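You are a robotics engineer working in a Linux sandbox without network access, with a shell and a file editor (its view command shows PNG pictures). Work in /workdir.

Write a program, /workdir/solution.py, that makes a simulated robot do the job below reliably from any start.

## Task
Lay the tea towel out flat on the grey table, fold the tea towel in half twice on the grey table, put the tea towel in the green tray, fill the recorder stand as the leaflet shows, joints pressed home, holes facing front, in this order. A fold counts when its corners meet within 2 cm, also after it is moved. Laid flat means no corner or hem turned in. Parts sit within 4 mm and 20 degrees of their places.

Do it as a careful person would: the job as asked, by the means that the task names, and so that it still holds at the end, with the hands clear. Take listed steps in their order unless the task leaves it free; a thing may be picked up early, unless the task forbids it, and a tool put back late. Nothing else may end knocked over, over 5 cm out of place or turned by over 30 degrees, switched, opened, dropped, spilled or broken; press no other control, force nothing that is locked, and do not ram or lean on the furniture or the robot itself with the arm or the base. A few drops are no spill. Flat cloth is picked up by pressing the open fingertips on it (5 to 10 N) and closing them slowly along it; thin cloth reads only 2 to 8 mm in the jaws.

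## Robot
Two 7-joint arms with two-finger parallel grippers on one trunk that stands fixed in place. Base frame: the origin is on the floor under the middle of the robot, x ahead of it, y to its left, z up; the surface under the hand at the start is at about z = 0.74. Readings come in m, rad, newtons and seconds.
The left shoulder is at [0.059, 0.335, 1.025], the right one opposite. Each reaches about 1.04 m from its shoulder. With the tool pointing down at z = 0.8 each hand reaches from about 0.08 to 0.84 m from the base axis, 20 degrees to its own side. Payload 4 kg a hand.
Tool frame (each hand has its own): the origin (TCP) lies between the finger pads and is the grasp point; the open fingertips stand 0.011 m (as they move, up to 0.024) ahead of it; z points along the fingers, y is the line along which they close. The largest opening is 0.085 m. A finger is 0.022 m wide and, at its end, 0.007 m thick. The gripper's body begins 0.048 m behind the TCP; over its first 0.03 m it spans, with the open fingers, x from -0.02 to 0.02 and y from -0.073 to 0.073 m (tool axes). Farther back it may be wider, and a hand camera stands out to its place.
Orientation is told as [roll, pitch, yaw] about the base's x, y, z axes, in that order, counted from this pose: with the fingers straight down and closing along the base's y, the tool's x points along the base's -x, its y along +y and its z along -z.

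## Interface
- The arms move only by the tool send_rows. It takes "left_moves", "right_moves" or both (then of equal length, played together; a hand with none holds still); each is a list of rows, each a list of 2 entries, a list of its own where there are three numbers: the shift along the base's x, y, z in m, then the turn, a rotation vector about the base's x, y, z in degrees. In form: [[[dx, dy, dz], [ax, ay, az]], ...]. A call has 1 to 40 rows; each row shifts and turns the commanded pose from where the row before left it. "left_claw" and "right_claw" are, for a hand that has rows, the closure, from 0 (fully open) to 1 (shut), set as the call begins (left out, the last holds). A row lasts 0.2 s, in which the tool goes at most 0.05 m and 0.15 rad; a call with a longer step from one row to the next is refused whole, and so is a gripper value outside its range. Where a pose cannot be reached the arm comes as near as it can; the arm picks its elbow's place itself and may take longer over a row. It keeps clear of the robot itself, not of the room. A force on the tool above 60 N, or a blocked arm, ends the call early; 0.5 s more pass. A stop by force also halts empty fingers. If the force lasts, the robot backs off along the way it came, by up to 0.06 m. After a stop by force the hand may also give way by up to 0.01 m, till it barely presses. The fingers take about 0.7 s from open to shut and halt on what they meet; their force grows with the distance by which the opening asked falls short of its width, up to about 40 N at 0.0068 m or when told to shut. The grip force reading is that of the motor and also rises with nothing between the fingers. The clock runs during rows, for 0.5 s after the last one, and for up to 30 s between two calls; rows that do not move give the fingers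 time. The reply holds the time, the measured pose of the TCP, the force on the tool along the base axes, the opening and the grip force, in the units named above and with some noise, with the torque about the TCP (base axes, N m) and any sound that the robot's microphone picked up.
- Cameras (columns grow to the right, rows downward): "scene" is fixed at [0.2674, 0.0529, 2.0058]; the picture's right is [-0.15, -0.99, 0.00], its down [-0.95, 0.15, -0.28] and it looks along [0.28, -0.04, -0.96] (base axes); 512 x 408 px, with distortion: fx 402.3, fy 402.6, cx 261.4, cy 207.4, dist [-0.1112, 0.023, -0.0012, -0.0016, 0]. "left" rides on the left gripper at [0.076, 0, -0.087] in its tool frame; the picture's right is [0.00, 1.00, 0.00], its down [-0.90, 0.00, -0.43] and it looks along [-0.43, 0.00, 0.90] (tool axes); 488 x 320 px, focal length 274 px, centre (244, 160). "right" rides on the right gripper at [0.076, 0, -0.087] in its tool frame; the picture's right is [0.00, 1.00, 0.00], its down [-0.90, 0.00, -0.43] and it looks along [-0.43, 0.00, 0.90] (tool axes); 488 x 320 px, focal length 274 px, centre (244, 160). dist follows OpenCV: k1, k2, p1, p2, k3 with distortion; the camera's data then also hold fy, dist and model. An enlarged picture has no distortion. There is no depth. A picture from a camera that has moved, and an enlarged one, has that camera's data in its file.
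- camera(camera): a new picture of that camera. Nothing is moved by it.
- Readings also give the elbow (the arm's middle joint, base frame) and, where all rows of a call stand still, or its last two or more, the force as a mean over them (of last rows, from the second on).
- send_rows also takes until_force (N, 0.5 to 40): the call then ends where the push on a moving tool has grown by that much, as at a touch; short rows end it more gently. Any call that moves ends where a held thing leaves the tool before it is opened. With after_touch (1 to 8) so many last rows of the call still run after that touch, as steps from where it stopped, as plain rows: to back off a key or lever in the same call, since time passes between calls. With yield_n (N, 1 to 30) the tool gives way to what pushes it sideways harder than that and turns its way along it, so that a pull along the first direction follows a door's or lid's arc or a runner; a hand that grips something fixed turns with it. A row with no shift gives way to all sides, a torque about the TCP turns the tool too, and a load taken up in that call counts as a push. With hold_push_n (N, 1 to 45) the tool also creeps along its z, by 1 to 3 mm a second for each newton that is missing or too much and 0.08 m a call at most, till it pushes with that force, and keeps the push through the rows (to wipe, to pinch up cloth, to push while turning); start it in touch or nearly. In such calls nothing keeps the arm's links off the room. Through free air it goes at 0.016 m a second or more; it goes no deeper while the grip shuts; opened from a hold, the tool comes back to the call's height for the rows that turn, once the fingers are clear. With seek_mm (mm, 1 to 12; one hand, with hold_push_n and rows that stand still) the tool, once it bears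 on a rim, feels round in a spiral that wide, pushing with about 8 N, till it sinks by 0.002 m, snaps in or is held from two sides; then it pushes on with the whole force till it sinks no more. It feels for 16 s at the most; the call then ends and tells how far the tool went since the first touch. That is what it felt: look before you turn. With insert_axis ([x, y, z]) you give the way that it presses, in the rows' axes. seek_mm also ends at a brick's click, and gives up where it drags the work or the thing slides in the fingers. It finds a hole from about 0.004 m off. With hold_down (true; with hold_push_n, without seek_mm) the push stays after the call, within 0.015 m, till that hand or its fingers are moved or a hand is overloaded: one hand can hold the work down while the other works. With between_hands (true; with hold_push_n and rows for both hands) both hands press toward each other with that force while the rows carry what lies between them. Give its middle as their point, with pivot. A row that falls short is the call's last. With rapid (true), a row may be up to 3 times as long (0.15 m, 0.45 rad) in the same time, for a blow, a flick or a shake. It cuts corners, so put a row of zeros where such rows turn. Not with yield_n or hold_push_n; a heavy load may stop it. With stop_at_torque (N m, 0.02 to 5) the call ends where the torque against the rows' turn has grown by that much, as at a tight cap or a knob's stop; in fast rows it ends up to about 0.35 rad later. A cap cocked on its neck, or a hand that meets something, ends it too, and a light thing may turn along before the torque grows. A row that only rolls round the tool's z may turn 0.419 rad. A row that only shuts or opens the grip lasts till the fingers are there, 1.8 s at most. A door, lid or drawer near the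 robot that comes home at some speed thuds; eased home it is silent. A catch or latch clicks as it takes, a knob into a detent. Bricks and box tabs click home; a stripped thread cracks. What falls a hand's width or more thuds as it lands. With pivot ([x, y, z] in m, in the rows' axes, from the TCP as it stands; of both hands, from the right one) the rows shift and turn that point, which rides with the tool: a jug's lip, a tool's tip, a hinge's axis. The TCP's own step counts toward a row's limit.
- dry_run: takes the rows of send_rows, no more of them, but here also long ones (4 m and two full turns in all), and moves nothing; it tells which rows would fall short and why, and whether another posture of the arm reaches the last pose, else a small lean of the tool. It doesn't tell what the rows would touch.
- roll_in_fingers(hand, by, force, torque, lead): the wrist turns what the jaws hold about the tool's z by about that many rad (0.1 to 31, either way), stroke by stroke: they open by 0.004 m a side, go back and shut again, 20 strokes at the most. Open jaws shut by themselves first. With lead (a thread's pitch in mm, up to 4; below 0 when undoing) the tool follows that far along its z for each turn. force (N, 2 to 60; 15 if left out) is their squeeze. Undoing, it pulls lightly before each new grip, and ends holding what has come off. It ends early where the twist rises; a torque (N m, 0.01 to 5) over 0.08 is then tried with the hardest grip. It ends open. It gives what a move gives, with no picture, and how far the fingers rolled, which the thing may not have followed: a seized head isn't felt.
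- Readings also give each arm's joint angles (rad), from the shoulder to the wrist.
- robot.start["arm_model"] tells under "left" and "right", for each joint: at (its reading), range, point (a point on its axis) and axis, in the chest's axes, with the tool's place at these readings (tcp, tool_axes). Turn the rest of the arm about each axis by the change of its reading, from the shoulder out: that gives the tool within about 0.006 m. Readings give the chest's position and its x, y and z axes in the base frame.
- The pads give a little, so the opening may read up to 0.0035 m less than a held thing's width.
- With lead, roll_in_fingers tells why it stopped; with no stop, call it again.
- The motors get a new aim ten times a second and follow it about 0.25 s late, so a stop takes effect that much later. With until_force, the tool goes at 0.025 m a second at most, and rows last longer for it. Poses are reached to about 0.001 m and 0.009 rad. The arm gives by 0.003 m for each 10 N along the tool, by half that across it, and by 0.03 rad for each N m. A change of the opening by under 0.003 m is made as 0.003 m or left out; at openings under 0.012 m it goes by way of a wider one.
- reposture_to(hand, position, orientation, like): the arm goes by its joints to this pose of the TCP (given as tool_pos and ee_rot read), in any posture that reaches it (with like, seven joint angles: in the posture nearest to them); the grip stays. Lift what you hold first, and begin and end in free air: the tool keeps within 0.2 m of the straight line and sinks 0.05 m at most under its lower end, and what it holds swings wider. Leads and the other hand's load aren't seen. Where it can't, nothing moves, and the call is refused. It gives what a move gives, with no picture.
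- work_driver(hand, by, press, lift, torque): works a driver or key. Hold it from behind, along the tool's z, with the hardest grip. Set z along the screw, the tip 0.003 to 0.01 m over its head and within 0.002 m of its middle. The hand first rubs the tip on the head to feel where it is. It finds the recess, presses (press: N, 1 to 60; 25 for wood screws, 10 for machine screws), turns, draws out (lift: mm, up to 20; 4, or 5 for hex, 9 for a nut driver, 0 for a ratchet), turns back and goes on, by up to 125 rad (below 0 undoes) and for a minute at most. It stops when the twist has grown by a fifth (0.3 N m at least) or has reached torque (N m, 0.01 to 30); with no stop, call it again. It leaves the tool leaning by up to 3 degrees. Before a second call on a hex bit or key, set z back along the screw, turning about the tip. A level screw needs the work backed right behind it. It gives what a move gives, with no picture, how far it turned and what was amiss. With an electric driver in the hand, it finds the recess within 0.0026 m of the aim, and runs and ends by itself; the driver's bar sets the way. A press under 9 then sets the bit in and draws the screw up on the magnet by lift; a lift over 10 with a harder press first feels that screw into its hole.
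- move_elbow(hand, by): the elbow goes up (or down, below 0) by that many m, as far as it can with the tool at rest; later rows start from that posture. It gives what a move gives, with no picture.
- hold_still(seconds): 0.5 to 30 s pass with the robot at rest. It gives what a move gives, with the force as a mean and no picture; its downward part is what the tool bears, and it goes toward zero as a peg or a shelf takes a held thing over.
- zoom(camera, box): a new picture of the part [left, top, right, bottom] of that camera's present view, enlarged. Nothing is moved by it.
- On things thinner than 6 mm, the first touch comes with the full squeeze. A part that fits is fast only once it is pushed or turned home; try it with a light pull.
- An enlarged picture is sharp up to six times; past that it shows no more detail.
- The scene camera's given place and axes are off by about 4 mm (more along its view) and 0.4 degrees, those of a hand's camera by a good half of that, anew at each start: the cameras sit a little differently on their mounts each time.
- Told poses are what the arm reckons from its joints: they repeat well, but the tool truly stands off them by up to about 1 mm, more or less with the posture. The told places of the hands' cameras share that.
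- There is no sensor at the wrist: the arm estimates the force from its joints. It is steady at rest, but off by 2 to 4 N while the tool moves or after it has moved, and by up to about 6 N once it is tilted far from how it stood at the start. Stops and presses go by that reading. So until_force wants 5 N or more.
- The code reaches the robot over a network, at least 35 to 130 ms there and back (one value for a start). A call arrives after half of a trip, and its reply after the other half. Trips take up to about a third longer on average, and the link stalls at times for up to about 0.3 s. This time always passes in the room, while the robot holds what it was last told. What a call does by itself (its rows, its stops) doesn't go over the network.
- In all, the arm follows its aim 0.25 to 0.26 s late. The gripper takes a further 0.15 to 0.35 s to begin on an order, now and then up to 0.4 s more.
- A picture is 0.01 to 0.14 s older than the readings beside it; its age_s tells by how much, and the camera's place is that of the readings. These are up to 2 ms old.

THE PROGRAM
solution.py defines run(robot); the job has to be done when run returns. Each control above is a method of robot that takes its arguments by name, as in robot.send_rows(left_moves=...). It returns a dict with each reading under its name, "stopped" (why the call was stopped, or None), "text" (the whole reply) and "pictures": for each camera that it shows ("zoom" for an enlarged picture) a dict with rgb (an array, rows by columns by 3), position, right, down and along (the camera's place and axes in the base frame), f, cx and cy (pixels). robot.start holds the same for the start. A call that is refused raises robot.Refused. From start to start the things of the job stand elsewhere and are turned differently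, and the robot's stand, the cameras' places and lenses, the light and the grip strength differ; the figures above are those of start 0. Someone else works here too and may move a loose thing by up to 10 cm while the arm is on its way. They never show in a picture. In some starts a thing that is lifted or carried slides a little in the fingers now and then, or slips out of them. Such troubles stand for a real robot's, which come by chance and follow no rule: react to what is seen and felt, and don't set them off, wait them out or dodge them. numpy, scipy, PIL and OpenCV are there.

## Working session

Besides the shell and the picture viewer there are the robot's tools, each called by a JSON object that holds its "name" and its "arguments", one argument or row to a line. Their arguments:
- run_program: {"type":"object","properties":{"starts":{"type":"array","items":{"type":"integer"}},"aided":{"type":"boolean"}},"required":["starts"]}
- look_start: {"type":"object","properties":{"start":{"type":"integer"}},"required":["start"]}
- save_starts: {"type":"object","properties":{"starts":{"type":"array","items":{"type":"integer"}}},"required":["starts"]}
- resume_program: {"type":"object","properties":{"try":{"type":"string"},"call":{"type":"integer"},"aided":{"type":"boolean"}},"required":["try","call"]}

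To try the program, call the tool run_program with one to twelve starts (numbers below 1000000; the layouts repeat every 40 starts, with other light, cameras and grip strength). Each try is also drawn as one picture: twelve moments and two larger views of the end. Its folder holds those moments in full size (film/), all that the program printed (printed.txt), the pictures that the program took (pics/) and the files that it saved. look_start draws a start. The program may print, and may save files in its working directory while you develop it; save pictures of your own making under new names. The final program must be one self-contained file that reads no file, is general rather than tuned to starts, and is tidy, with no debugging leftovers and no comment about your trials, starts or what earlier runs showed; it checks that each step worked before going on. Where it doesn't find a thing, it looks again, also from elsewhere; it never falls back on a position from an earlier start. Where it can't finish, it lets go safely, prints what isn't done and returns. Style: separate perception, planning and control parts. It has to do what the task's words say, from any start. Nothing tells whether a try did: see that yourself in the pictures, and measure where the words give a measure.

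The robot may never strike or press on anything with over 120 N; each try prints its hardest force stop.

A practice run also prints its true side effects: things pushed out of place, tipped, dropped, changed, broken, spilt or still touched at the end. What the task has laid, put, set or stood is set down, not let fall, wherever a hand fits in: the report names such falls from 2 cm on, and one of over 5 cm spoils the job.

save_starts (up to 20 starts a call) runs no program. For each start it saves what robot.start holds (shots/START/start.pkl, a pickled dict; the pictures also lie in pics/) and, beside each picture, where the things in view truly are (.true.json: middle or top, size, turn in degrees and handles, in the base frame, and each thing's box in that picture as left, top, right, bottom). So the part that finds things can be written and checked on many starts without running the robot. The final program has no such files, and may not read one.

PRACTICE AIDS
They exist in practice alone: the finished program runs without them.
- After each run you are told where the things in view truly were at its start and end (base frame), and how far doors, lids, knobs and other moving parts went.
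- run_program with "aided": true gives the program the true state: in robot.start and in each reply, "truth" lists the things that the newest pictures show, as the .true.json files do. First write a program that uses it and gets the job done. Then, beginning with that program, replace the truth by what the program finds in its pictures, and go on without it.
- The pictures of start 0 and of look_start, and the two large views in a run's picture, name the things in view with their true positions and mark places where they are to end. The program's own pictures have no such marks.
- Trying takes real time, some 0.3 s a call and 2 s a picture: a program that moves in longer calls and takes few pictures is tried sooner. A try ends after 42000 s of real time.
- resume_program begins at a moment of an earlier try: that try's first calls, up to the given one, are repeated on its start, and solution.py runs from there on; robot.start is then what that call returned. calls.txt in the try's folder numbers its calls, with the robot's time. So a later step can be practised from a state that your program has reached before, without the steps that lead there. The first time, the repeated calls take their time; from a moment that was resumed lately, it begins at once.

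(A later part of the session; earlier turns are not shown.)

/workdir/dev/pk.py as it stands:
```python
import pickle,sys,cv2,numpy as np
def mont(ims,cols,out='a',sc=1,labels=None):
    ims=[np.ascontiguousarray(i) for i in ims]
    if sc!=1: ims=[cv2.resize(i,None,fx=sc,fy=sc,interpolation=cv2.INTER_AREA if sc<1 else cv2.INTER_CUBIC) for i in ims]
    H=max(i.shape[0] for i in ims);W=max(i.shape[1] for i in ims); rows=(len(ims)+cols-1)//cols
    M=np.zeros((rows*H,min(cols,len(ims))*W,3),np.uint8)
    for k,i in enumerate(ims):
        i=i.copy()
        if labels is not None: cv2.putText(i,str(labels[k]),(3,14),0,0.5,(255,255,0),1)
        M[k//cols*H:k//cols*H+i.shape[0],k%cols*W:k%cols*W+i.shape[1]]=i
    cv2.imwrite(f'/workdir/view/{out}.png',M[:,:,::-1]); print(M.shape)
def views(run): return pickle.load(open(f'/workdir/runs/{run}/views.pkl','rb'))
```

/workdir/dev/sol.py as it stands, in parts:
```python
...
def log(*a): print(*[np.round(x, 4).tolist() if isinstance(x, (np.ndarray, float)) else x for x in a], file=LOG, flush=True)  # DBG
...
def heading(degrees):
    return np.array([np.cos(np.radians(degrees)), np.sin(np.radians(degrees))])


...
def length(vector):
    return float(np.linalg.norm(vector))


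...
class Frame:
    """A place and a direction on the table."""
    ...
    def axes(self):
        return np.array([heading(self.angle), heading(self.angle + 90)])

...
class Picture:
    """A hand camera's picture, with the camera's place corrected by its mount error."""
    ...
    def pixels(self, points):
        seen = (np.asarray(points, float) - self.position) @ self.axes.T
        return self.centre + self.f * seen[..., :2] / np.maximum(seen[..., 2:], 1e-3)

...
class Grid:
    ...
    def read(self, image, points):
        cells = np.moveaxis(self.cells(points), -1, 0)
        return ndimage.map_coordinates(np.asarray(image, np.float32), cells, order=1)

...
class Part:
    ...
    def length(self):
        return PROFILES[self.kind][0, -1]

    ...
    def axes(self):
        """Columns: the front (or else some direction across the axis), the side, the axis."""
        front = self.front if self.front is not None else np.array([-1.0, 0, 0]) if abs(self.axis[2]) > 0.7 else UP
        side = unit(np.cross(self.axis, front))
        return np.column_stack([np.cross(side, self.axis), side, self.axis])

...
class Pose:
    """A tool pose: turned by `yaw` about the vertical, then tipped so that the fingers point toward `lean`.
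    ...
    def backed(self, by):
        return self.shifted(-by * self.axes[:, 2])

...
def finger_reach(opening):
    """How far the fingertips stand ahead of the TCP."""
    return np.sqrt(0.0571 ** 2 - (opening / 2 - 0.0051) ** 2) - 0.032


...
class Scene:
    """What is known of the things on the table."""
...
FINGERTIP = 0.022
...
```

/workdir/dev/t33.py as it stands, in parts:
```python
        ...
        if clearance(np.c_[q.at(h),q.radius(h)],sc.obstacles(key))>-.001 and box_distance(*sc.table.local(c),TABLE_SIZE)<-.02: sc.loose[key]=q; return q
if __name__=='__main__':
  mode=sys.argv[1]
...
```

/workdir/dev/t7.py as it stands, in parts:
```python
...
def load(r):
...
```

```bash
cd /workdir; cat dev/sp.py; cat dev/tq.py; python dev/tq.py 094; python dev/tq.py 095; python - <<'E'
import pickle
K=pickle.load(open('runs/095_start123/views.pkl','rb'))
print([k['truth']['tea towel'] for k in K if 'tea towel' in k['truth']][-1])
E
```

```text
"""sp.py RUN...: corners relative to corner 0 from the end of fold 2 on, where they change"""
import sys,re,numpy as np
for r in sys.argv[1:]:
    L=open(f'/workdir/runs/{r}/log.txt').read().splitlines(); prev=None; on=False; print('==',r)
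    for l in L:
        s=l.strip()
        if s.startswith('#'): cur=s
        if s.startswith('C [['):
            C=np.array(eval(s[2:])[:4]); D=np.linalg.norm(C[:,None]-C,axis=2)
            on=on or D.max()<30
            if on and (prev is None or np.abs(D-prev).max()>2.5):
                prev=D; print(cur.split()[0],*[h+str(round(float(g)*1000,1)) for h,g in re.findall(r' ([lr])<.*? g(-?[.\d]+)',cur)],'max',int(D.max()),'z',C[0,2],str((C[1:]-C[0]).tolist()).replace(' ',''))
"""one line per towel run: tq.py PREFIX"""
import sys,glob,re
for d in sorted(sum((glob.glob(f'/workdir/runs/{p}*') for p in sys.argv[1:]),[])):
    L=open(d+'/log.txt').read().splitlines(); o=[];n=''; last=''
    for i,l in enumerate(L):
        s=l.strip()
        if s.startswith('#'): n=s.split()[0]
        elif s.startswith('SEE'):
            A=float(s.split()[2])/.1139; last='%d'%round(100*A)
            if A>.96 and not any(x.startswith('HEM') for x in L[i+1:i+8]): o.append('FLAT%s(%s)'%(n,L[i+1].split()[2] if L[i+1].startswith('TRUE') else ''))
            if .2<A<.29 and L[i+1:] and L[i+1].startswith('TRUE') and any('FLAT' in x for x in o): o.append('Q%d'%max(eval(L[i+1][L[i+1].index('['):])))
        elif s.startswith('HEM ->'): a=s.split(); o.append(last+('F' if a[2]=='1' else 'N')+a[3][:4])
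        elif s.startswith(('TROUBLE','SHORT')) or 'Error' in s or 'Trouble:' in s: o.append(n+' '+s[:90])
    k=int(d.split('start')[1]); print(k,'L%d'%(k%40),*o,'end',n)
102 L22 27Fstra 37Flaid 94Fdraw 97Ndraw FLAT#106(0.98) Q7 Q12 Q12 end #219
110 L30 27Fshif 29Fpull 45Fstra 47Flaid 65Fdraw 99Ndraw 99Nlaid FLAT#156(0.99) Q10 Q15 #244 TROUBLE carrying stopped in row 27 (right hand): the held thing left the tool; the command Q16 #256 TROUBLE the towel hangs over the rim end #267
112 L32 32Fshif 34Fpull 38Flaid 70Fdraw 87Nleft 91Ndraw 94Fleft 92Nlaid 97Ndraw 99Fleft 92Fdraw 96Ftowe 98Flaid 80Fdraw 100Ndraw 100Fleft 97Nlaid 97Ndraw FLAT#337(1.0) #337 TROUBLE the towel does not lie flat end #348
114 L34 26Fshif 29Fstra 39Flaid 88Fdraw FLAT#98(0.99) FLAT#107(1.0) Q13 Q18 Q22 end #215
117 L37 28Fshif 27Fpull 48Flaid 58Fdraw 83Nleft 89Ndraw 92Fleft 80Nlaid 100Ndraw 100Fleft 97Fdraw 99Ftowe 87Flaid 73Fdraw 100Ndraw 101Fleft FLAT#286(1.0) Q10 Q20 Q11 end #406
80 L0 31Fshif 32Fpull 43Flaid 66Fdraw 94Ndraw 95Fleft 95Frigh 95Nlaid 90Ndraw 88Flaid 71Fdraw 95Ndraw 97Nlaid 99Ndraw 100Fleft 85Nlaid 100Ndraw 101Fleft FLAT#352(0.97) #352 TROUBLE the towel does not lie flat end #363
82 L2 27Fshif 27Fpull 31Flaid 72Fdraw FLAT#98(0.99) Q11 Q12 Q20 end #209
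85 L5 29Fshif 30Fpull 35Flaid 52Fdraw 59Ftowe 61Flaid 48Fdraw 52Npull 62Fpull 62Flaid 51Fdraw 56Npull 58Npull 64Npull 66Npull 67Npull 67Npull 67Npull #295 TROUBLE the towel does not lie flat end #306
88 L8 30Fstra 32Flaid 57Fdraw 64Nleft 66Nlaid 64Ftowe 64Flaid 63Fdraw 68Nleft 72Ndraw 83Nlaid 91Fdraw 87Ftowe 90Flaid 83Fdraw FLAT#305(1.0) Q16 Q19 #400 TROUBLE the corners do not meet end #411
91 L11 29Fstra 39Flaid 82Fdraw FLAT#92(1.0) FLAT#101(1.0) Q6 Q8 Q15 end #209
93 L13 26Fshif 34Fpull 38Flaid 65Nleft 85Ndraw 86Nlaid 97Ndraw 98Fleft FLAT#172(0.99) Q15 Q21 Q21 end #287
97 L17 23Fshif 25Fpull 33Flaid 56Fdraw 60Nleft 81Ndraw 93Fleft 75Nlaid FLAT#167(0.98) FLAT#179(0.99) Q10 Q16 Q28 end #294
120 L0 31Fshif 36Fpull 42Flaid 65Fdraw 90Ndraw #131 TROUBLE carrying stopped in row 10 (left hand): the held thing left the tool; the commande 95Nlaid 62Ftowe 61Flaid 57Fdraw 75Nleft 75Nrigh 76Ndraw 76Nlaid 43Nshif 41Npull #288 TROUBLE the towel cannot be carried there end #558
122 L2 27Fshif 28Fpull 33Flaid 73Fdraw 72Nleft 78Nrigh 89Ndraw #157 TROUBLE carrying stopped in row 23 (left hand): the held thing left the tool; the commande 94Nlaid 97Ndraw 96Fleft 73Nlaid FLAT#225(0.97) 98NiroR FLAT#234(0.97) 99FiroR FLAT#243(0.97) Q16 Q19 Q176 end #650
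123 L3 33Fshif 36Fstra 39Flaid 78Fdraw 82Ndraw 86Nlaid FLAT#146(0.98) 97NiroR FLAT#157(0.98) FLAT#169(0.99) Q15 Q16 Q13 end #554
125 L5 30Fshif 32Fpull 39Fshif 37Fpull 47Nlaid 53Fshif 50Fpull 61Flaid 83Fdraw FLAT#171(1.0) 101FiroL FLAT#178(1.0) FLAT#188(1.0) Q5 Q14 Q20 #353 TROUBLE the stand has been moved #368 TROUBLE it is not where it was seen #390 TROUBLE there is no room to take it #395 TROUBLE there is no room to take it #400 TROUBLE there is no room to take it #405 TROUBLE there is no room to take it #410 TROUBLE there is no room to take it #598 SHORT {'right': <[0.6726, -0.1958, 1.1801] y168 l17@5>} [] #598 TROUBLE a hand did not get where it was sent #624 TROUBLE it was not found #660 TROUBLE it was not found #706 TROUBLE it is not where it was seen #741 TROUBLE it was not found #771 TROUBLE it was not found #809 TROUBLE it was not found end #861
128 L8 30Fstra 33Flaid 73Fdraw 86Nleft 85Ftowe 82Flaid 81Fdraw 85Nleft 87Ndraw FLAT#185(0.97) 98FiroR FLAT#196(0.97) FLAT#208(0.98) Q7 Q10 Q15 end #603
133 L13 27Fshif 37Fpull 40Flaid 84Fdraw 83Nleft 88Ndraw 95Nlaid 99Ndraw 99Fleft 99Frigh 97Fdraw 96Nlaid 99Ndraw 100Fdraw FLAT#275(0.98) 100FiroL FLAT#284(0.98) 100NiroL FLAT#293(0.98) 100FiroL 100Flaid 94Fdraw 96Ndraw 97Nlaid 100Ndraw 101Fleft 100FiroR FLAT#429(0.97) 100FiroR FLAT#440(0.97) #440 TROUBLE the towel does not lie flat end #778
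137 L17 23Fshif 25Fpull 33Flaid 51Fdraw 73Nleft 74Nrigh 74Npull 77Nlaid 77Ftowe 76Fpull 75Fpull 74Fpull 75Nlaid 63Fpull 61Fpull 61Fpull 60Fpull 60Npull 61Npull 62Npull 62Fshak 34Fdraw 48Nshif 49Npull 44Nstra 50Nlaid #421 TROUBLE the towel does not lie flat #483 TROUBLE the stand has been moved #499 TROUBLE it is not where it was seen #532 TROUBLE there is no room to take it #537 TROUBLE there is no room to take it #544 TROUBLE there is no room to take it #549 TROUBLE there is no room to take it #554 TROUBLE there is no room to take it end #770
140 L20 30Fshif 41Fshif 41Fshif 41Fshif 41Fshif 41Fshif 41Fshif 41Fshak 37Fdraw 38Fshif 39Fshif 39Fshif 39Fshif 39Fshif 39Fshif 39Fshif 39Fshak 35Nleft 36Nrigh 36Npull 41Nshif 39Npull 40Nshif 42Fpull 42Fshif 42Fpull 38Fshak 44Fdraw 47Fshif 41Fpull 48Flaid #443 SHORT {'right': <[0.2208, 0.296, 0.8419] y210 l0@-180>} ['right hand out of reach, approac #443 TROUBLE a hand did not get where it was sent end #712
150 L30 27Fshif 29Fpull 44Fstra 46Flaid 27Fdraw 37Npull 37Nshif 37Npull 38Npull 30Flaid 35Npull 37Nlaid 82Fdraw 93Ftowe 83Flaid 63Fdraw FLAT#290(0.96) FLAT#300(1.0) Q16 Q19 Q22 #515 TROUBLE stopped in row 4 (right hand): the held thing left the tool; the commanded pose is end #742
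152 L32 32Fshif 35Fpull 37Flaid 49Fdraw 69Ftowe 71Flaid 73Fdraw 76Nleft 86Ndraw 93Nlaid 96Ndraw 98Fdraw 98Nlaid 97Fdraw 96Ftowe 98Flaid 77Fdraw FLAT#321(0.99) 100NiroL FLAT#328(0.99) Q7 Q11 Q8 end #715
154 L34 26Fshif 29Fstra 40Flaid 79Fdraw 91Nleft 91Nrigh FLAT#128(0.99) 100NiroL FLAT#137(0.99) Q11 Q16 Q8 #244 TROUBLE the corners do not meet #278 TROUBLE it is not in the fingers #403 TROUBLE it is not where it was seen #417 TROUBLE stopped in row 6 (right hand): the held thing left the tool; the commanded pose is #523 TROUBLE it is not where it was seen #542 TROUBLE it is not where it was seen #561 TROUBLE it is not where it was seen #580 TROUBLE it is not where it was seen #600 TROUBLE it is not where it was seen #619 TROUBLE it is not where it was seen #638 TROUBLE it is not where it was seen #646 TROUBLE it is not where it was seen #665 TROUBLE it is not where it was seen end #803
157 L37 28Fshif 27Fpull 48Flaid 57Fdraw 74Nleft 92Ndraw 98Nlaid 100Ndraw 101Fdraw FLAT#175(0.99) 101FiroL FLAT#184(1.0) Q8 Q16 Q8 #537 TROUBLE stopped in row 2 (right hand): the arm was blocked; the commanded pose is now the  #575 TROUBLE the stand has been moved #618 TROUBLE it has been moved #634 TROUBLE it has been moved #647 TROUBLE it has been moved #660 TROUBLE it has been moved #679 TROUBLE it has been moved #695 TROUBLE it has been moved #708 TROUBLE it has been moved #792 TROUBLE it did not go in end #832
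{'name': 'tea towel', 'centre': [0.577, 0.396, 0.748], 'corners': [[0.491, 0.311, 0.75], [0.684, 0.334, 0.746], [0.669, 0.483, 0.746], [0.477, 0.458, 0.745]], 'top_z': 0.763, 'own_corners': [[0.477, 0.458, 0.745], [0.481, 0.45, 0.749], [0.477, 0.447, 0.75], [0.476, 0.453, 0.745]], 'lies_open': 0.26}
```

```bash
cd /workdir; python dev/sp.py 094_start114 094_start82 094_start88 094_start93 094_start97 095_start125 095_start150 095_start122 095_start157 | cut -c1-100
```

```text
== 094_start114
#148 l15.7 r15.7 max 13 z 2 [[-6,-1,10],[2,-5,11],[-3,-2,-1]]
#155 l66.4 max 11 z 2 [[-7,-2,7],[-1,-5,10],[-3,-2,-1]]
#157 l66.9 max 20 z -2 [[1,-8,9],[3,-2,13],[5,-3,-7]]
#175 l60.5 max 31 z -4 [[-2,-13,5],[-8,-24,13],[5,-3,-7]]
#177 l60.5 max 18 z 31 [[2,8,3],[-7,-3,11],[2,-3,-5]]
#180 l22.4 max 20 z 29 [[3,11,4],[-5,-1,12],[3,-1,-7]]
#181 l8.1 max 22 z 27 [[5,12,12],[-5,3,9],[3,-3,-5]]
#194 l3.9 r2.8 max 23 z 268 [[-3,15,11],[-2,0,10],[1,-3,-4]]
#198 l25.2 r24.9 max 24 z 28 [[7,12,15],[-8,-2,9],[3,-2,-5]]
#199 l24.9 r24.9 max 22 z 6 [[2,18,-1],[-7,2,6],[1,-4,-1]]
== 094_start82
#142 l15.8 r15.8 max 11 z 3 [[-11,1,1],[-10,-2,3],[-6,-1,-2]]
#151 l67.0 max 12 z -5 [[-3,-10,2],[-2,-10,7],[1,-6,-3]]
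#171 l60.1 max 12 z 34 [[-6,-8,0],[-6,-9,2],[0,-5,-8]]
#174 l22.0 max 10 z 32 [[-5,-5,-2],[-5,-7,0],[0,-6,-8]]
#186 l4.0 r1.4 max 9 z 268 [[0,-6,-3],[1,-6,-2],[1,-5,-8]]
#192 l25.2 r24.5 max 19 z 37 [[-5,-4,-2],[-12,-12,-9],[1,-5,-7]]
#193 l25.2 r24.5 max 20 z 6 [[-2,-6,2],[-7,-18,6],[-3,-8,-1]]
== 094_start88
#346 l16.5 r16.5 max 16 z 3 [[-1,0,3],[12,0,1],[-4,-2,-2]]
#355 l66.7 max 17 z -7 [[-3,-4,8],[0,10,7],[2,-5,-2]]
#375 l60.0 max 44 z 20 [[0,2,6],[3,15,18],[-2,0,-24]]
#377 l40.0 max 45 z 15 [[1,3,8],[3,15,22],[2,0,-21]]
#380 l3.5 max 42 z 12 [[1,5,6],[2,18,20],[4,1,-19]]
#387 r2.0 max 40 z 12 [[1,6,6],[2,19,20],[0,-1,-15]]
#390 l3.5 r2.0 max 231 z 252 [[-1,6,5],[-6,18,19],[7,-145,-145]]
#395 l3.5 r2.0 max 205 z 28 [[3,4,8],[3,14,22],[105,-164,13]]
#396 l25.5 r24.9 max 223 z 18 [[1,5,3],[3,19,20],[109,-178,16]]
#397 l25.5 r24.9 max 227 z 5 [[2,0,2],[-1,18,0],[112,-177,29]]
== 094_start93
#220 l15.6 r16.0 max 15 z 2 [[-14,6,3],[-12,6,4],[-1,1,-1]]
#229 l66.4 max 23 z -3 [[-6,-13,1],[-6,-12,3],[11,-6,-12]]
#249 l60.0 max 32 z 35 [[-10,-6,1],[-10,-4,4],[5,-14,-23]]
#252 l22.0 max 32 z 33 [[-8,-2,0],[-9,-1,3],[10,-11,-21]]
#256 r36.0 max 29 z 27 [[-8,-2,-2],[-10,-1,1],[10,-16,-15]]
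#264 l4.0 r2.8 max 27 z 267 [[-1,-6,-1],[-1,-6,3],[5,-3,-24]]
#269 l4.0 r2.8 max 29 z 45 [[-7,-2,-3],[-11,-1,0],[8,-12,-19]]
#271 l25.2 r24.8 max 21 z 5 [[-6,-7,5],[-7,-9,6],[11,-19,0]]
== 094_start97
#227 l15.6 r16.1 max 10 z 5 [[-9,5,1],[-9,4,2],[-3,1,-4]]
#236 l66.7 max 17 z -4 [[-5,-8,-2],[-6,-8,3],[6,-6,-9]]
#256 l60.5 max 32 z 32 [[-9,-3,1],[-11,-4,4],[7,-15,-21]]
#259 l22.3 max 31 z 31 [[-5,-1,0],[-8,-2,2],[12,-12,-20]]
#271 l3.9 r2.8 max 28 z 258 [[-2,-4,1],[-4,-5,4],[15,-3,-17]]
#276 l3.9 r2.8 max 29 z 42 [[-9,-1,-2],[-12,0,0],[8,-12,-18]]
#277 l25.3 r24.8 max 32 z 28 [[-8,-1,-3],[-18,-7,-4],[11,-11,-17]]
#278 l25.3 r24.8 max 28 z 8 [[-6,-5,-1],[-15,-12,6],[11,-19,-3]]
== 095_start125
#230 l16.5 r15.5 max 5 z 2 [[-1,-3,2],[-2,-3,4],[-4,-2,-1]]
#239 l66.5 max 15 z -3 [[3,-1,2],[1,-3,4],[9,-6,-9]]
#262 l72.0 max 11 z 37 [[3,2,0],[1,-1,4],[-1,-2,-7]]
#264 l54.0 max 15 z 34 [[3,3,2],[0,0,4],[0,0,-11]]
#267 l10.0 max 10 z 28 [[4,1,3],[1,-2,5],[2,-3,-5]]
#275 r3.2 max 10 z 27 [[5,2,3],[0,0,2],[3,-4,-5]]
#284 l24.8 r24.8 max 14 z 33 [[2,3,3],[-8,-8,2],[2,-1,-6]]
#285 l24.8 r24.8 max 20 z 6 [[1,1,2],[-8,-14,13],[-3,-7,-1]]
== 095_start150
#349 l15.5 r16.0 max 16 z 5 [[10,-2,-4],[12,-3,-3],[-3,2,0]]
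#358 l66.8 max 20 z -1 [[10,10,-13],[5,13,-3],[-2,-2,-2]]
#378 l72.4 max 19 z 36 [[14,2,-9],[17,5,-3],[0,-4,-4]]
#382 l22.0 max 15 z 35 [[12,3,-9],[14,4,-1],[1,-3,-3]]
#394 l4.1 r3.2 max 17 z 266 [[4,7,-8],[4,14,-4],[1,-3,-4]]
#400 l25.2 r24.8 max 23 z 29 [[20,6,2],[20,9,7],[6,2,0]]
#413 l2.8 max 22 z 9 [[13,12,-4],[15,16,-3],[4,4,-1]]
== 095_start122
#292 l15.6 r15.6 max 16 z 2 [[5,1,4],[14,-3,3],[-2,1,-1]]
#301 l66.8 max 19 z -9 [[-4,5,10],[-1,13,10],[0,-2,-2]]
#321 l72.4 max 40 z 20 [[-5,7,5],[-6,15,9],[-9,0,-29]]
#325 l22.4 max 40 z 15 [[-4,4,8],[-5,14,13],[-2,0,-25]]
#327 l4.1 max 41 z 14 [[-4,6,6],[-6,13,16],[-4,3,-24]]
#333 r4.4 max 44 z 15 [[-5,6,6],[-6,13,16],[-1,2,-27]]
#335 r3.2 max 51 z 15 [[-4,6,6],[-6,13,16],[9,0,-32]]
#337 l3.6 r2.7 max 193 z 254 [[-2,2,7],[-3,8,19],[-1,-107,-136]]
#342 l3.6 r3.2 max 165 z 32 [[-3,4,6],[-5,10,17],[101,-109,-27]]
#343 l24.5 r25.2 max 173 z 18 [[-5,0,4],[-11,8,11],[100,-123,-13]]
#344 l24.5 r25.2 max 176 z 5 [[-5,1,2],[-12,9,2],[100,-127,0]]
== 095_start157
#226 l15.5 r15.8 max 8 z 1 [[-2,0,3],[-2,-5,5],[-7,0,0]]
#235 l66.7 max 15 z -8 [[-1,-3,3],[4,-3,7],[6,-8,-8]]
#255 l72.3 max 23 z 35 [[-3,-2,4],[-2,0,7],[-4,-4,-16]]
#257 l54.5 max 18 z 32 [[-2,0,3],[-1,0,5],[1,-3,-13]]
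#260 l8.9 max 14 z 26 [[1,1,4],[1,0,6],[3,-6,-7]]
#279 l24.8 r25.1 max 11 z 25 [[0,1,2],[-1,-3,2],[5,-4,-7]]
#280 l24.8 r25.1 max 8 z 6 [[-1,1,2],[-1,-3,4],[3,-6,-1]]
```

```bash
cd /workdir; cat dev/sv.py dev/vl.py dev/m.py dev/t28.py; python dev/vl.py 095_start140 0 450 | cut -c1-1500; grep -n "HEM" runs/095_start140/log.txt | head -8
```

```text
"""sv.py cols RUN:first:last ... : top views (lane frame) of the SEE pictures, with true corners"""
import sys; sys.path.insert(0,'/workdir/dev')
from pk import *
from sol import *
ims=[];labs=[]
for a in sys.argv[2:]:
    run,lo,hi=a.split(':'); V=views(run); L=open(f'/workdir/runs/{run}/log.txt').read().splitlines()
    fr=pickle.load(open(sorted(__import__('glob').glob('/workdir/runs/*_'+run.split('_')[1]+'/state.pkl'))[-1],'rb'))[2]; sc=Scene(*[Frame(*f) for f in fr[:5]]); lane=towel_lane(sc)
    for k,l in enumerate(L):
        if l.strip().startswith('#'): n=int(l.split()[0][1:])
        if l.startswith('SEE') and int(lo)<=n<=int(hi):
            v=next(v for v in V if v['call']==n+1); P=Picture(v,v['mount'],v['grey']); s=.0018
            X,Y=np.meshgrid(np.arange(.5,-.04,-s),np.arange(.22,-.21,-s),indexing='ij'); px=P.pixels(at_height(lane.world(np.stack([X,Y],-1)),CLOTH_Z)).astype(np.float32)
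            im=cv2.remap(v['rgb'],px[...,0],px[...,1],cv2.INTER_CUBIC)
            for i,c in enumerate(v['truth'].get('tea towel',{}).get('own_corners',[])):
                x,y=lane.local(c); p=(int((.22-y)/s),int((.5-x)/s)); cv2.circle(im,p,2,(255,0,0),-1); cv2.putText(im,'%d:%d'%(i,1000*c[2]-740),(p[0]-14,p[1]+(14 if i<2 else -6)),0,.35,(0,0,160),1)
            act=next((x.split()[2:] for x in L[k+1:k+18] if x.startswith('HEM ->')),'')
            ims.append(im); labs.append(run.split('start')[1]+'#%d'%n)
mont(ims,int(sys.argv[1]),sc=1,labels=labs)
"""list pictures: vl.py RUN lo hi"""
import sys; sys.path.insert(0,'/workdir/dev')
from pk import *
print(*[f"{v['call']}{v['hand'][0]}" for v in views(sys.argv[1]) if int(sys.argv[2])<=v['call']<=int(sys.argv[3])])
import sys; sys.path.insert(0,'/workdir/dev')
from pk import *
ims=[];labs=[]
for a in sys.argv[3:]:
    r,c=a.split(':'); V=views(r)
    for k in c.split(','):
        v=next(v for v in V if v['call']==int(k)); ims.append(cv2.resize(v['rgb'],(488,320),interpolation=cv2.INTER_AREA)); labs.append(r.split('start')[1]+'#'+k)
mont(ims,int(sys.argv[1]),sc=float(sys.argv[2]),labels=labs)
from t19 import *
for a in sys.argv[1:]:
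    run,cs=a.split(':'); cs=[int(c)+1 for c in cs.split(',')]
    for c,sc,lane,tw,C in states(run):
        if c in cs:
            print(run,c,end=' ')
            for h in short_hems(tw,lane).values(): print(h.facing,h.whole,'m%.1f s%d'%(h.merit,1000*h.span),[(round(k.sharp,1),int(1000*np.linalg.norm(C[:,:2]-k.tip,axis=1).min())) for k in map(h.corners.get,HANDS)],h.is_pleated() and [bool(h.stroking(x,sc.obstacles())) for x in HANDS],end=' | ')
            print(tw.is_open() and [(int(1000*b),bool(ironing(tw.sheet(),i,sc.obstacles()))) for i,b in enumerate(tw.bluntness())])
12l 13r 18l 19r 21l 22r 24l 25r 29l 37l 39l 41l 48l 50l 52l 59l 61l 68l 73l 80l 82l 89l 91l 98l 103l 110l 112l 128s 138l 140l 147l 149l 151l 158l 160l 169l 171l 178l 180l 187l 189l 196l 201l 208l 210l 217l 219l 235s 245l 247l 257l 259l 270l 275l 284l 286l 293l 295l 304l 306l 313l 318l 327l 329l 336l 338l 347l 349l 365s 375l 377l 384l 386l 388l 397l 399l 408l 410l 427s 439l 441l 447l
52:HEM -1 left -0.1 x 0.22 63 [(-22, 0.5), (89, 0.3)] off [27, 110]
53:HEM 1 True 3.5 x 0.34 30 [(-71, 0.9), (115, 0.6)] off [3, 6]
64:HEM -> 1 shifted
73:HEM -1 left -0.4 x 0.3 104 [(27, 0.8), (133, 0.3)] off [3, 2]
74:HEM 1 True 3.7 x 0.38 34 [(-66, 0.8), (128, 0.8)] off [2, 2]
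85:HEM -> 1 shifted
92:HEM 1 True 3.6 x 0.38 35 [(-66, 0.8), (127, 0.8)] off [2, 3]
93:HEM -1 left -0.3 x 0.31 104 [(31, 0.8), (133, 0.2)] off [3, 3]
```

```bash
cd /workdir; python dev/sv.py 7 095_start140:36:50 095_start140:130:140 095_start140:240:250 095_start140:370:380 095_start137:36:330
```

```text
(1200, 1673, 3)
```

View /workdir/view/a.png

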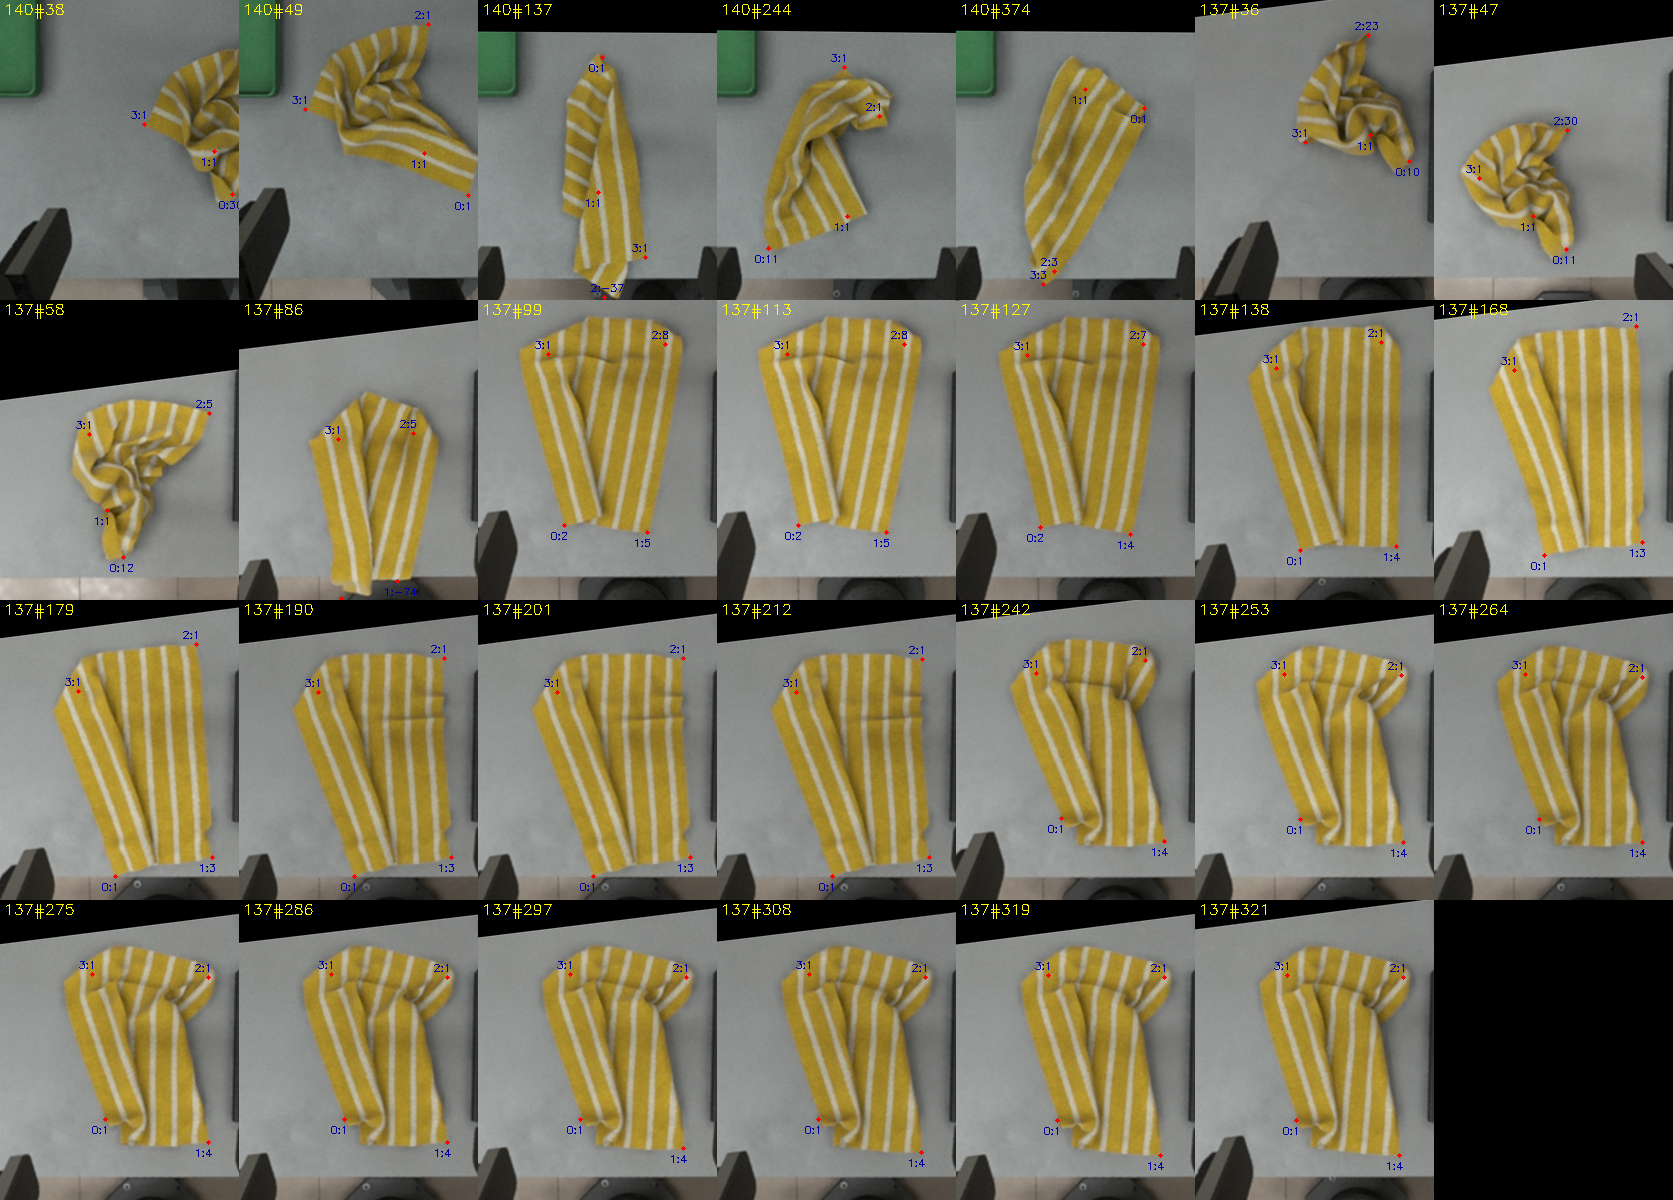

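```bash
cd /workdir; cat > dev/f2.py <<'E'
"""f2.py RUN...: fold-2 error budget in the table's axes (mm)"""
import sys,re,pickle,glob; sys.path.insert(0,'/workdir/dev')
from sol import *
def calls(run):
    L=open(f'/workdir/runs/{run}/log.txt').read().splitlines(); out=[]; P={};G={}
    for l in L:
        s=l.strip()
        if s.startswith('#'):
            n=int(s.split()[0][1:]); P=dict(P);G=dict(G); hs=''
            for h,p,y,ln,b,g in re.findall(r' ([lr])<(\[.*?\]) y(-?\d+) l(\d+)@(-?\d+)> F\[.*?\] g(-?[.\d]+)',s):
                P[h]=Pose(eval(p),float(y),float(ln)*heading(float(b))); G[h]=float(g); hs+=h
        elif s.startswith('C [['): out.append(dict(n=n,P=P,G=G,hs=hs,C=np.array(eval(s[2:])[:4],float)))
    return out
def scene_of(run):
    fr=pickle.load(open(sorted(glob.glob('/workdir/runs/*_'+run.split('_')[1]+'/state.pkl'))[-1],'rb'))[2]; return Scene(*[Frame(*f) for f in fr[:5]])
S=lambda a:str(np.round(a).astype(int).tolist()).replace(' ','')
if __name__=='__main__':
  for run in sorted(sum((glob.glob(f'/workdir/runs/{p}*') for p in sys.argv[1:]),[])):
    run=run.split('/')[-1]; K=calls(run); T=scene_of(run).table; loc=lambda d:np.r_[T.axes@d[:2],d[2:]]
    k=next((i for i,c in enumerate(K) if c['hs']=='lr' and length(c['P']['l'].lean)>38 and c['P']['l'].yaw>330),None)
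    if k is None: continue
    a=max(i for i in range(k) if K[i]['G']['l']>.055 and K[i]['P']['l'].p[2]>.8); g=max(i for i in range(k) if K[i]['hs']=='l')
    tip=lambda c:c['P']['l'].backed(-FINGERTIP).p*1000-[0,0,740]
    A,Gr,E,R=K[a],K[g],K[k],K[k+3]
    print(run[9:],'half 3-0',S(loc(A['C'][3]-A['C'][0])[:2]),'2-1',S(loc(A['C'][2]-A['C'][1])),'| held',*[S(loc(Gr['C'][i]-tip(Gr))) for i in (1,2)],'| end',*[S(loc(E['C'][i]-tip(E))) for i in (1,2,0)],'| rel',*[S(loc(R['C'][i]-tip(E))) for i in (1,2,0)])
E
python dev/f2.py 094 095
```

```text
102 half 3-0 [-6,0] 2-1 [-7,0,-6] | held [-8,11,12] [-11,11,10] | end [4,11,11] [14,9,11] [18,18,-19] | rel [13,18,-13] [15,16,-13] [18,18,-19]
110 half 3-0 [0,5] 2-1 [-4,0,-15] | held [4,11,12] [-4,11,11] | end [-7,12,11] [8,11,12] [9,14,-12] | rel [8,20,-14] [9,19,-9] [10,15,-16]
114 half 3-0 [-2,-1] 2-1 [-1,-3,-8] | held [-5,11,11] [-8,9,8] | end [2,12,12] [12,8,11] [17,19,-18] | rel [11,17,-8] [19,13,-7] [18,18,-18]
117 half 3-0 [0,-1] 2-1 [-1,1,-7] | held [-6,12,13] [-7,12,12] | end [0,14,12] [8,12,12] [11,17,-16] | rel [8,20,-11] [11,20,-9] [11,17,-18]
82 half 3-0 [-6,0] 2-1 [-4,-1,-10] | held [-1,12,12] [-5,10,9] | end [-2,13,12] [9,9,11] [22,20,-17] | rel [12,20,-15] [14,17,-13] [23,20,-16]
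88 half 3-0 [-5,-2] 2-1 [-3,-1,-11] | held [-11,8,8] [-18,6,6] | end [7,9,9] [20,5,8] [12,17,-16] | rel [11,17,-14] [24,19,-16] [12,17,-17]
91 half 3-0 [-2,-2] 2-1 [-3,-1,-7] | held [-10,9,10] [-12,8,7] | end [6,10,9] [15,8,9] [20,17,-17] | rel [15,17,-15] [15,18,-14] [20,17,-17]
93 half 3-0 [-1,1] 2-1 [-4,1,-7] | held [5,12,13] [2,14,13] | end [-9,13,12] [1,12,14] [17,18,-17] | rel [3,22,-15] [5,23,-14] [17,18,-18]
97 half 3-0 [-4,1] 2-1 [-1,1,-11] | held [0,12,12] [-1,12,11] | end [-4,12,12] [4,10,12] [18,17,-11] | rel [10,22,-14] [10,21,-13] [19,18,-15]
122 half 3-0 [-1,1] 2-1 [-3,1,-14] | held [-7,10,10] [-13,9,8] | end [5,10,9] [16,8,9] [1,18,-18] | rel [7,19,-14] [16,16,-15] [2,18,-18]
123 half 3-0 [-2,1] 2-1 [-7,1,-2] | held [15,8,7] [13,11,10] | end [-16,8,7] [-9,10,10] [12,22,-17] | rel [-2,16,-13] [-1,19,-11] [12,22,-17]
125 half 3-0 [-4,-2] 2-1 [-4,1,-5] | held [3,11,11] [-6,11,10] | end [-5,11,11] [9,10,11] [11,21,-16] | rel [10,18,-16] [9,18,-14] [11,21,-18]
128 half 3-0 [0,0] 2-1 [-2,-1,-5] | held [-7,9,10] [-7,9,9] | end [3,10,9] [9,9,10] [7,19,-14] | rel [14,18,-18] [12,18,-16] [7,19,-18]
150 half 3-0 [9,1] 2-1 [2,-1,1] | held [283,19,-10] [285,18,-9] | end [11,20,-19] [13,19,-17] [-2,9,10] | rel [11,20,-19] [13,19,-18] [0,21,-15]
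152 half 3-0 [-2,0] 2-1 [-3,2,-12] | held [-3,6,7] [-10,8,8] | end [0,6,6] [12,7,8] [9,19,-18] | rel [8,14,-16] [11,16,-14] [9,18,-18]
154 half 3-0 [3,-2] 2-1 [1,-1,-5] | held [-5,10,11] [-4,9,8] | end [2,11,10] [7,8,9] [3,23,-18] | rel [6,17,-16] [9,14,-14] [3,23,-18]
157 half 3-0 [-7,1] 2-1 [-5,-4,-16] | held [5,13,13] [-1,11,9] | end [-9,14,11] [3,11,9] [12,21,-18] | rel [10,21,-17] [10,16,-15] [12,21,-20]
```

```bash
cd /workdir; cat > dev/f3.py <<'E'
from f2 import *
from pk import *
ims=[];labs=[]
for run in sys.argv[1:]:
    K=calls(run); V=views(run)
    k=next((i for i,c in enumerate(K) if c['hs']=='lr' and length(c['P']['l'].lean)>38 and c['P']['l'].yaw>330),None)
    n=K[k]['n']; vs=[max((v for v in V if v['call']<n),key=lambda v:v['call'])]+[v for v in V if n<v['call']<=n+2]
    for v in vs:
        P=Picture(v,v['mount'],v['grey']); im=v['rgb'].copy()
        for i,c in enumerate(v['truth']['tea towel']['own_corners']):
            p=P.pixels(np.array(c)); 
            if np.abs(p).max()<5000: p=tuple(int(x) for x in p); cv2.circle(im,p,3,(255,0,0),-1); cv2.putText(im,str(i),p,0,.8,(0,0,255),2)
        ims.append(cv2.resize(im,(488,320),interpolation=cv2.INTER_AREA)); labs.append(run[9:]+'#%d'%v['call']+v['hand'][0])
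mont(ims,3,sc=1,labels=labs)
E
cd dev; python f3.py 095_start122 095_start123 095_start157
```

```text
(960, 1464, 3)
```

View /workdir/view/a.png

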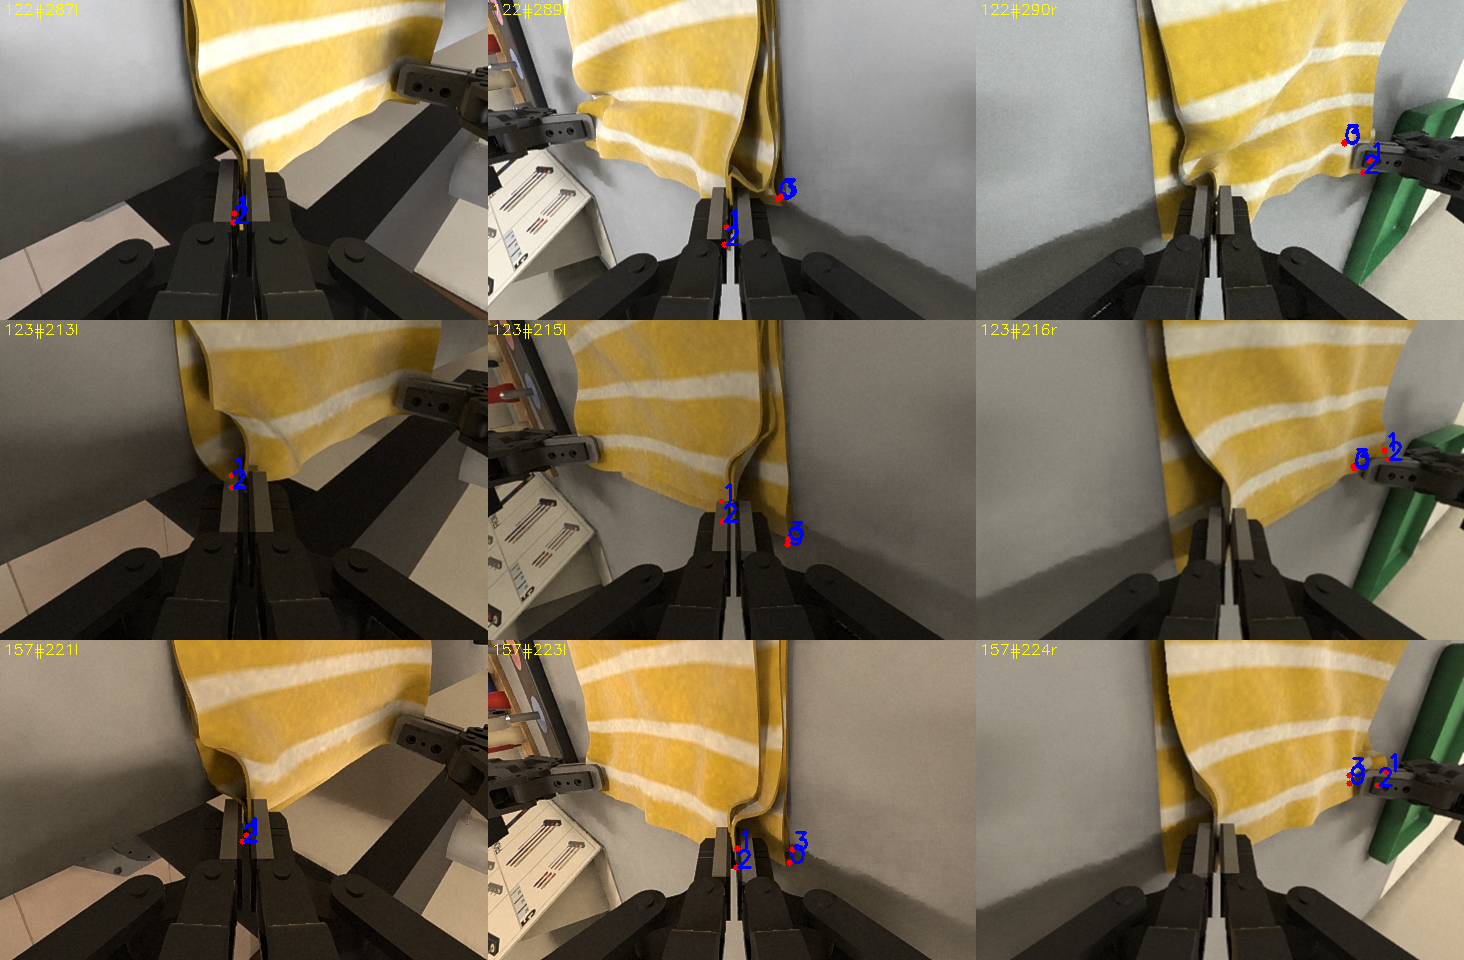

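```bash
cd /workdir; cp -r src dev/src_ctx16a; cat > dev/f4.py <<'E'
"""stow scoop: corners (bottom first) relative to the lower fingertip; f4.py pics RUN.. draws the peeks"""
from f2 import *
from pk import *
ims=[];labs=[]
for run in sorted(sum((glob.glob(f'/workdir/runs/{p}*') for p in sys.argv[1:]),[])):
    run=run.split('/')[-1]; K=calls(run); T=scene_of(run).table; loc=lambda d:np.r_[T.axes@d[:2],d[2:]]
    Q=lambda c:np.linalg.norm(c['C'][:,None]-c['C'],axis=2).max()
    k=next((i for i,c in enumerate(K) if c['hs']=='l' and length(c['P']['l'].lean)>40 and c['G']['l']>.055 and c['P']['l'].p[2]<.775 and Q(c)<45),None)
    if k is None: continue
    g=next(i for i in range(k,len(K)) if K[i]['hs']=='r')-1
    def tip(c): o=c['G']['l']; P=c['P']['l']; return (P.p+P.axes@[0,-o/2,finger_reach(o)])*1000-[0,0,740]
    order=[3,0,1,2] if K[k-3]['C'][3,2]<=K[k-3]['C'][1,2] else [1,2,3,0]
    f=lambda c:' '.join(S(loc(c['C'][i]-tip(c))) for i in (order[0],order[1],order[3]))
    print(run[9:],'in',f(K[k]),'| up',f(K[k+1]),'| shut',f(K[g]),'| Q',int(Q(K[-1])))
    if 'pics' in sys.argv:
        for v in [v for v in views(run) if K[k]['n']<v['call']<=K[g]['n']+1]: ims.append(cv2.resize(v['rgb'],(488,320),interpolation=cv2.INTER_AREA)); labs.append(run[9:]+'#%d'%v['call'])
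if ims: mont(ims,3,sc=.9,labels=labs)
E
cd dev; python f4.py 094 095;  python f4.py pics 095_start122 095_start125 094_start97 >/dev/null
```

```text
102 in [1,12,19] [-1,18,23] [-1,15,31] | up [0,10,17] [-4,14,27] [-1,9,34] | shut [-3,12,12] [-11,17,18] [-13,15,19] | Q 12
110 in [5,13,17] [3,14,25] [-4,11,30] | up [-1,9,17] [2,11,22] [-7,5,32] | shut [-4,12,13] [-3,14,17] [-14,15,19] | Q 16
114 in [5,15,17] [0,18,24] [-9,-5,37] | up [-1,11,17] [-3,14,22] [-10,11,33] | shut [-6,12,12] [-9,16,16] [-13,21,24] | Q 21
117 in [6,13,14] [0,16,22] [-6,16,34] | up [3,12,19] [-2,13,26] [-4,12,36] | shut [-1,14,15] [-9,17,19] [-13,20,25] | Q 12
82 in [2,14,18] [0,20,20] [-3,10,28] | up [1,9,17] [1,14,25] [-5,5,27] | shut [-5,11,12] [-6,17,19] [-11,13,16] | Q 20
88 in [4,1,17] [2,6,18] [-4,17,23] | up [-9,4,-13] [-7,4,11] [-6,20,29] | shut [-8,4,-15] [-12,3,4] [-12,21,24] | Q 227
91 in [0,18,21] [-1,20,22] [-4,13,25] | up [2,12,19] [2,14,26] [-5,10,29] | shut [-2,14,15] [-6,17,19] [-13,15,19] | Q 13
93 in [9,13,13] [-2,18,24] [-8,6,26] | up [9,0,3] [3,14,26] [-7,9,30] | shut [8,0,3] [-4,16,18] [-14,14,19] | Q 22
97 in [13,14,13] [5,20,23] [0,11,24] | up [11,0,2] [3,14,23] [-8,9,27] | shut [7,0,1] [-6,16,17] [-13,13,18] | Q 28
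122 in [2,0,15] [3,2,17] [-2,15,26] | up [-12,5,-18] [-3,5,11] [-10,20,20] | shut [-11,9,-18] [-7,6,6] [-14,19,22] | Q 176
123 in [3,14,15] [1,18,19] [-1,3,27] | up [3,9,17] [3,13,24] [-3,4,27] | shut [-4,12,12] [-6,16,17] [-12,10,14] | Q 12
125 in [9,12,16] [0,18,24] [1,14,28] | up [5,10,20] [6,12,27] [7,11,31] | shut [-5,12,14] [-8,15,18] [-8,16,21] | Q 20
128 in [2,8,17] [1,7,21] [-1,12,26] | up [-6,8,13] [-9,7,16] [-8,14,24] | shut [-8,9,9] [-12,9,11] [-13,15,19] | Q 15
150 in [4,13,15] [-3,19,24] [-7,6,27] | up [3,11,19] [6,14,25] [-11,8,28] | shut [0,13,15] [1,18,21] [-14,14,19] | Q 21
152 in [2,12,15] [1,14,17] [-1,17,25] | up [2,6,17] [0,11,23] [-2,14,30] | shut [-2,11,11] [-8,15,16] [-11,18,22] | Q 10
154 in [1,15,15] [-5,13,21] [0,18,31] | up [0,9,17] [-5,10,23] [-2,17,29] | shut [-4,13,14] [-12,13,16] [-7,21,26] | Q 8
157 in [2,10,11] [-4,18,19] [-1,15,26] | up [-4,10,11] [-1,14,27] [-3,14,34] | shut [-8,10,10] [-11,16,16] [-10,18,21] | Q 8
```

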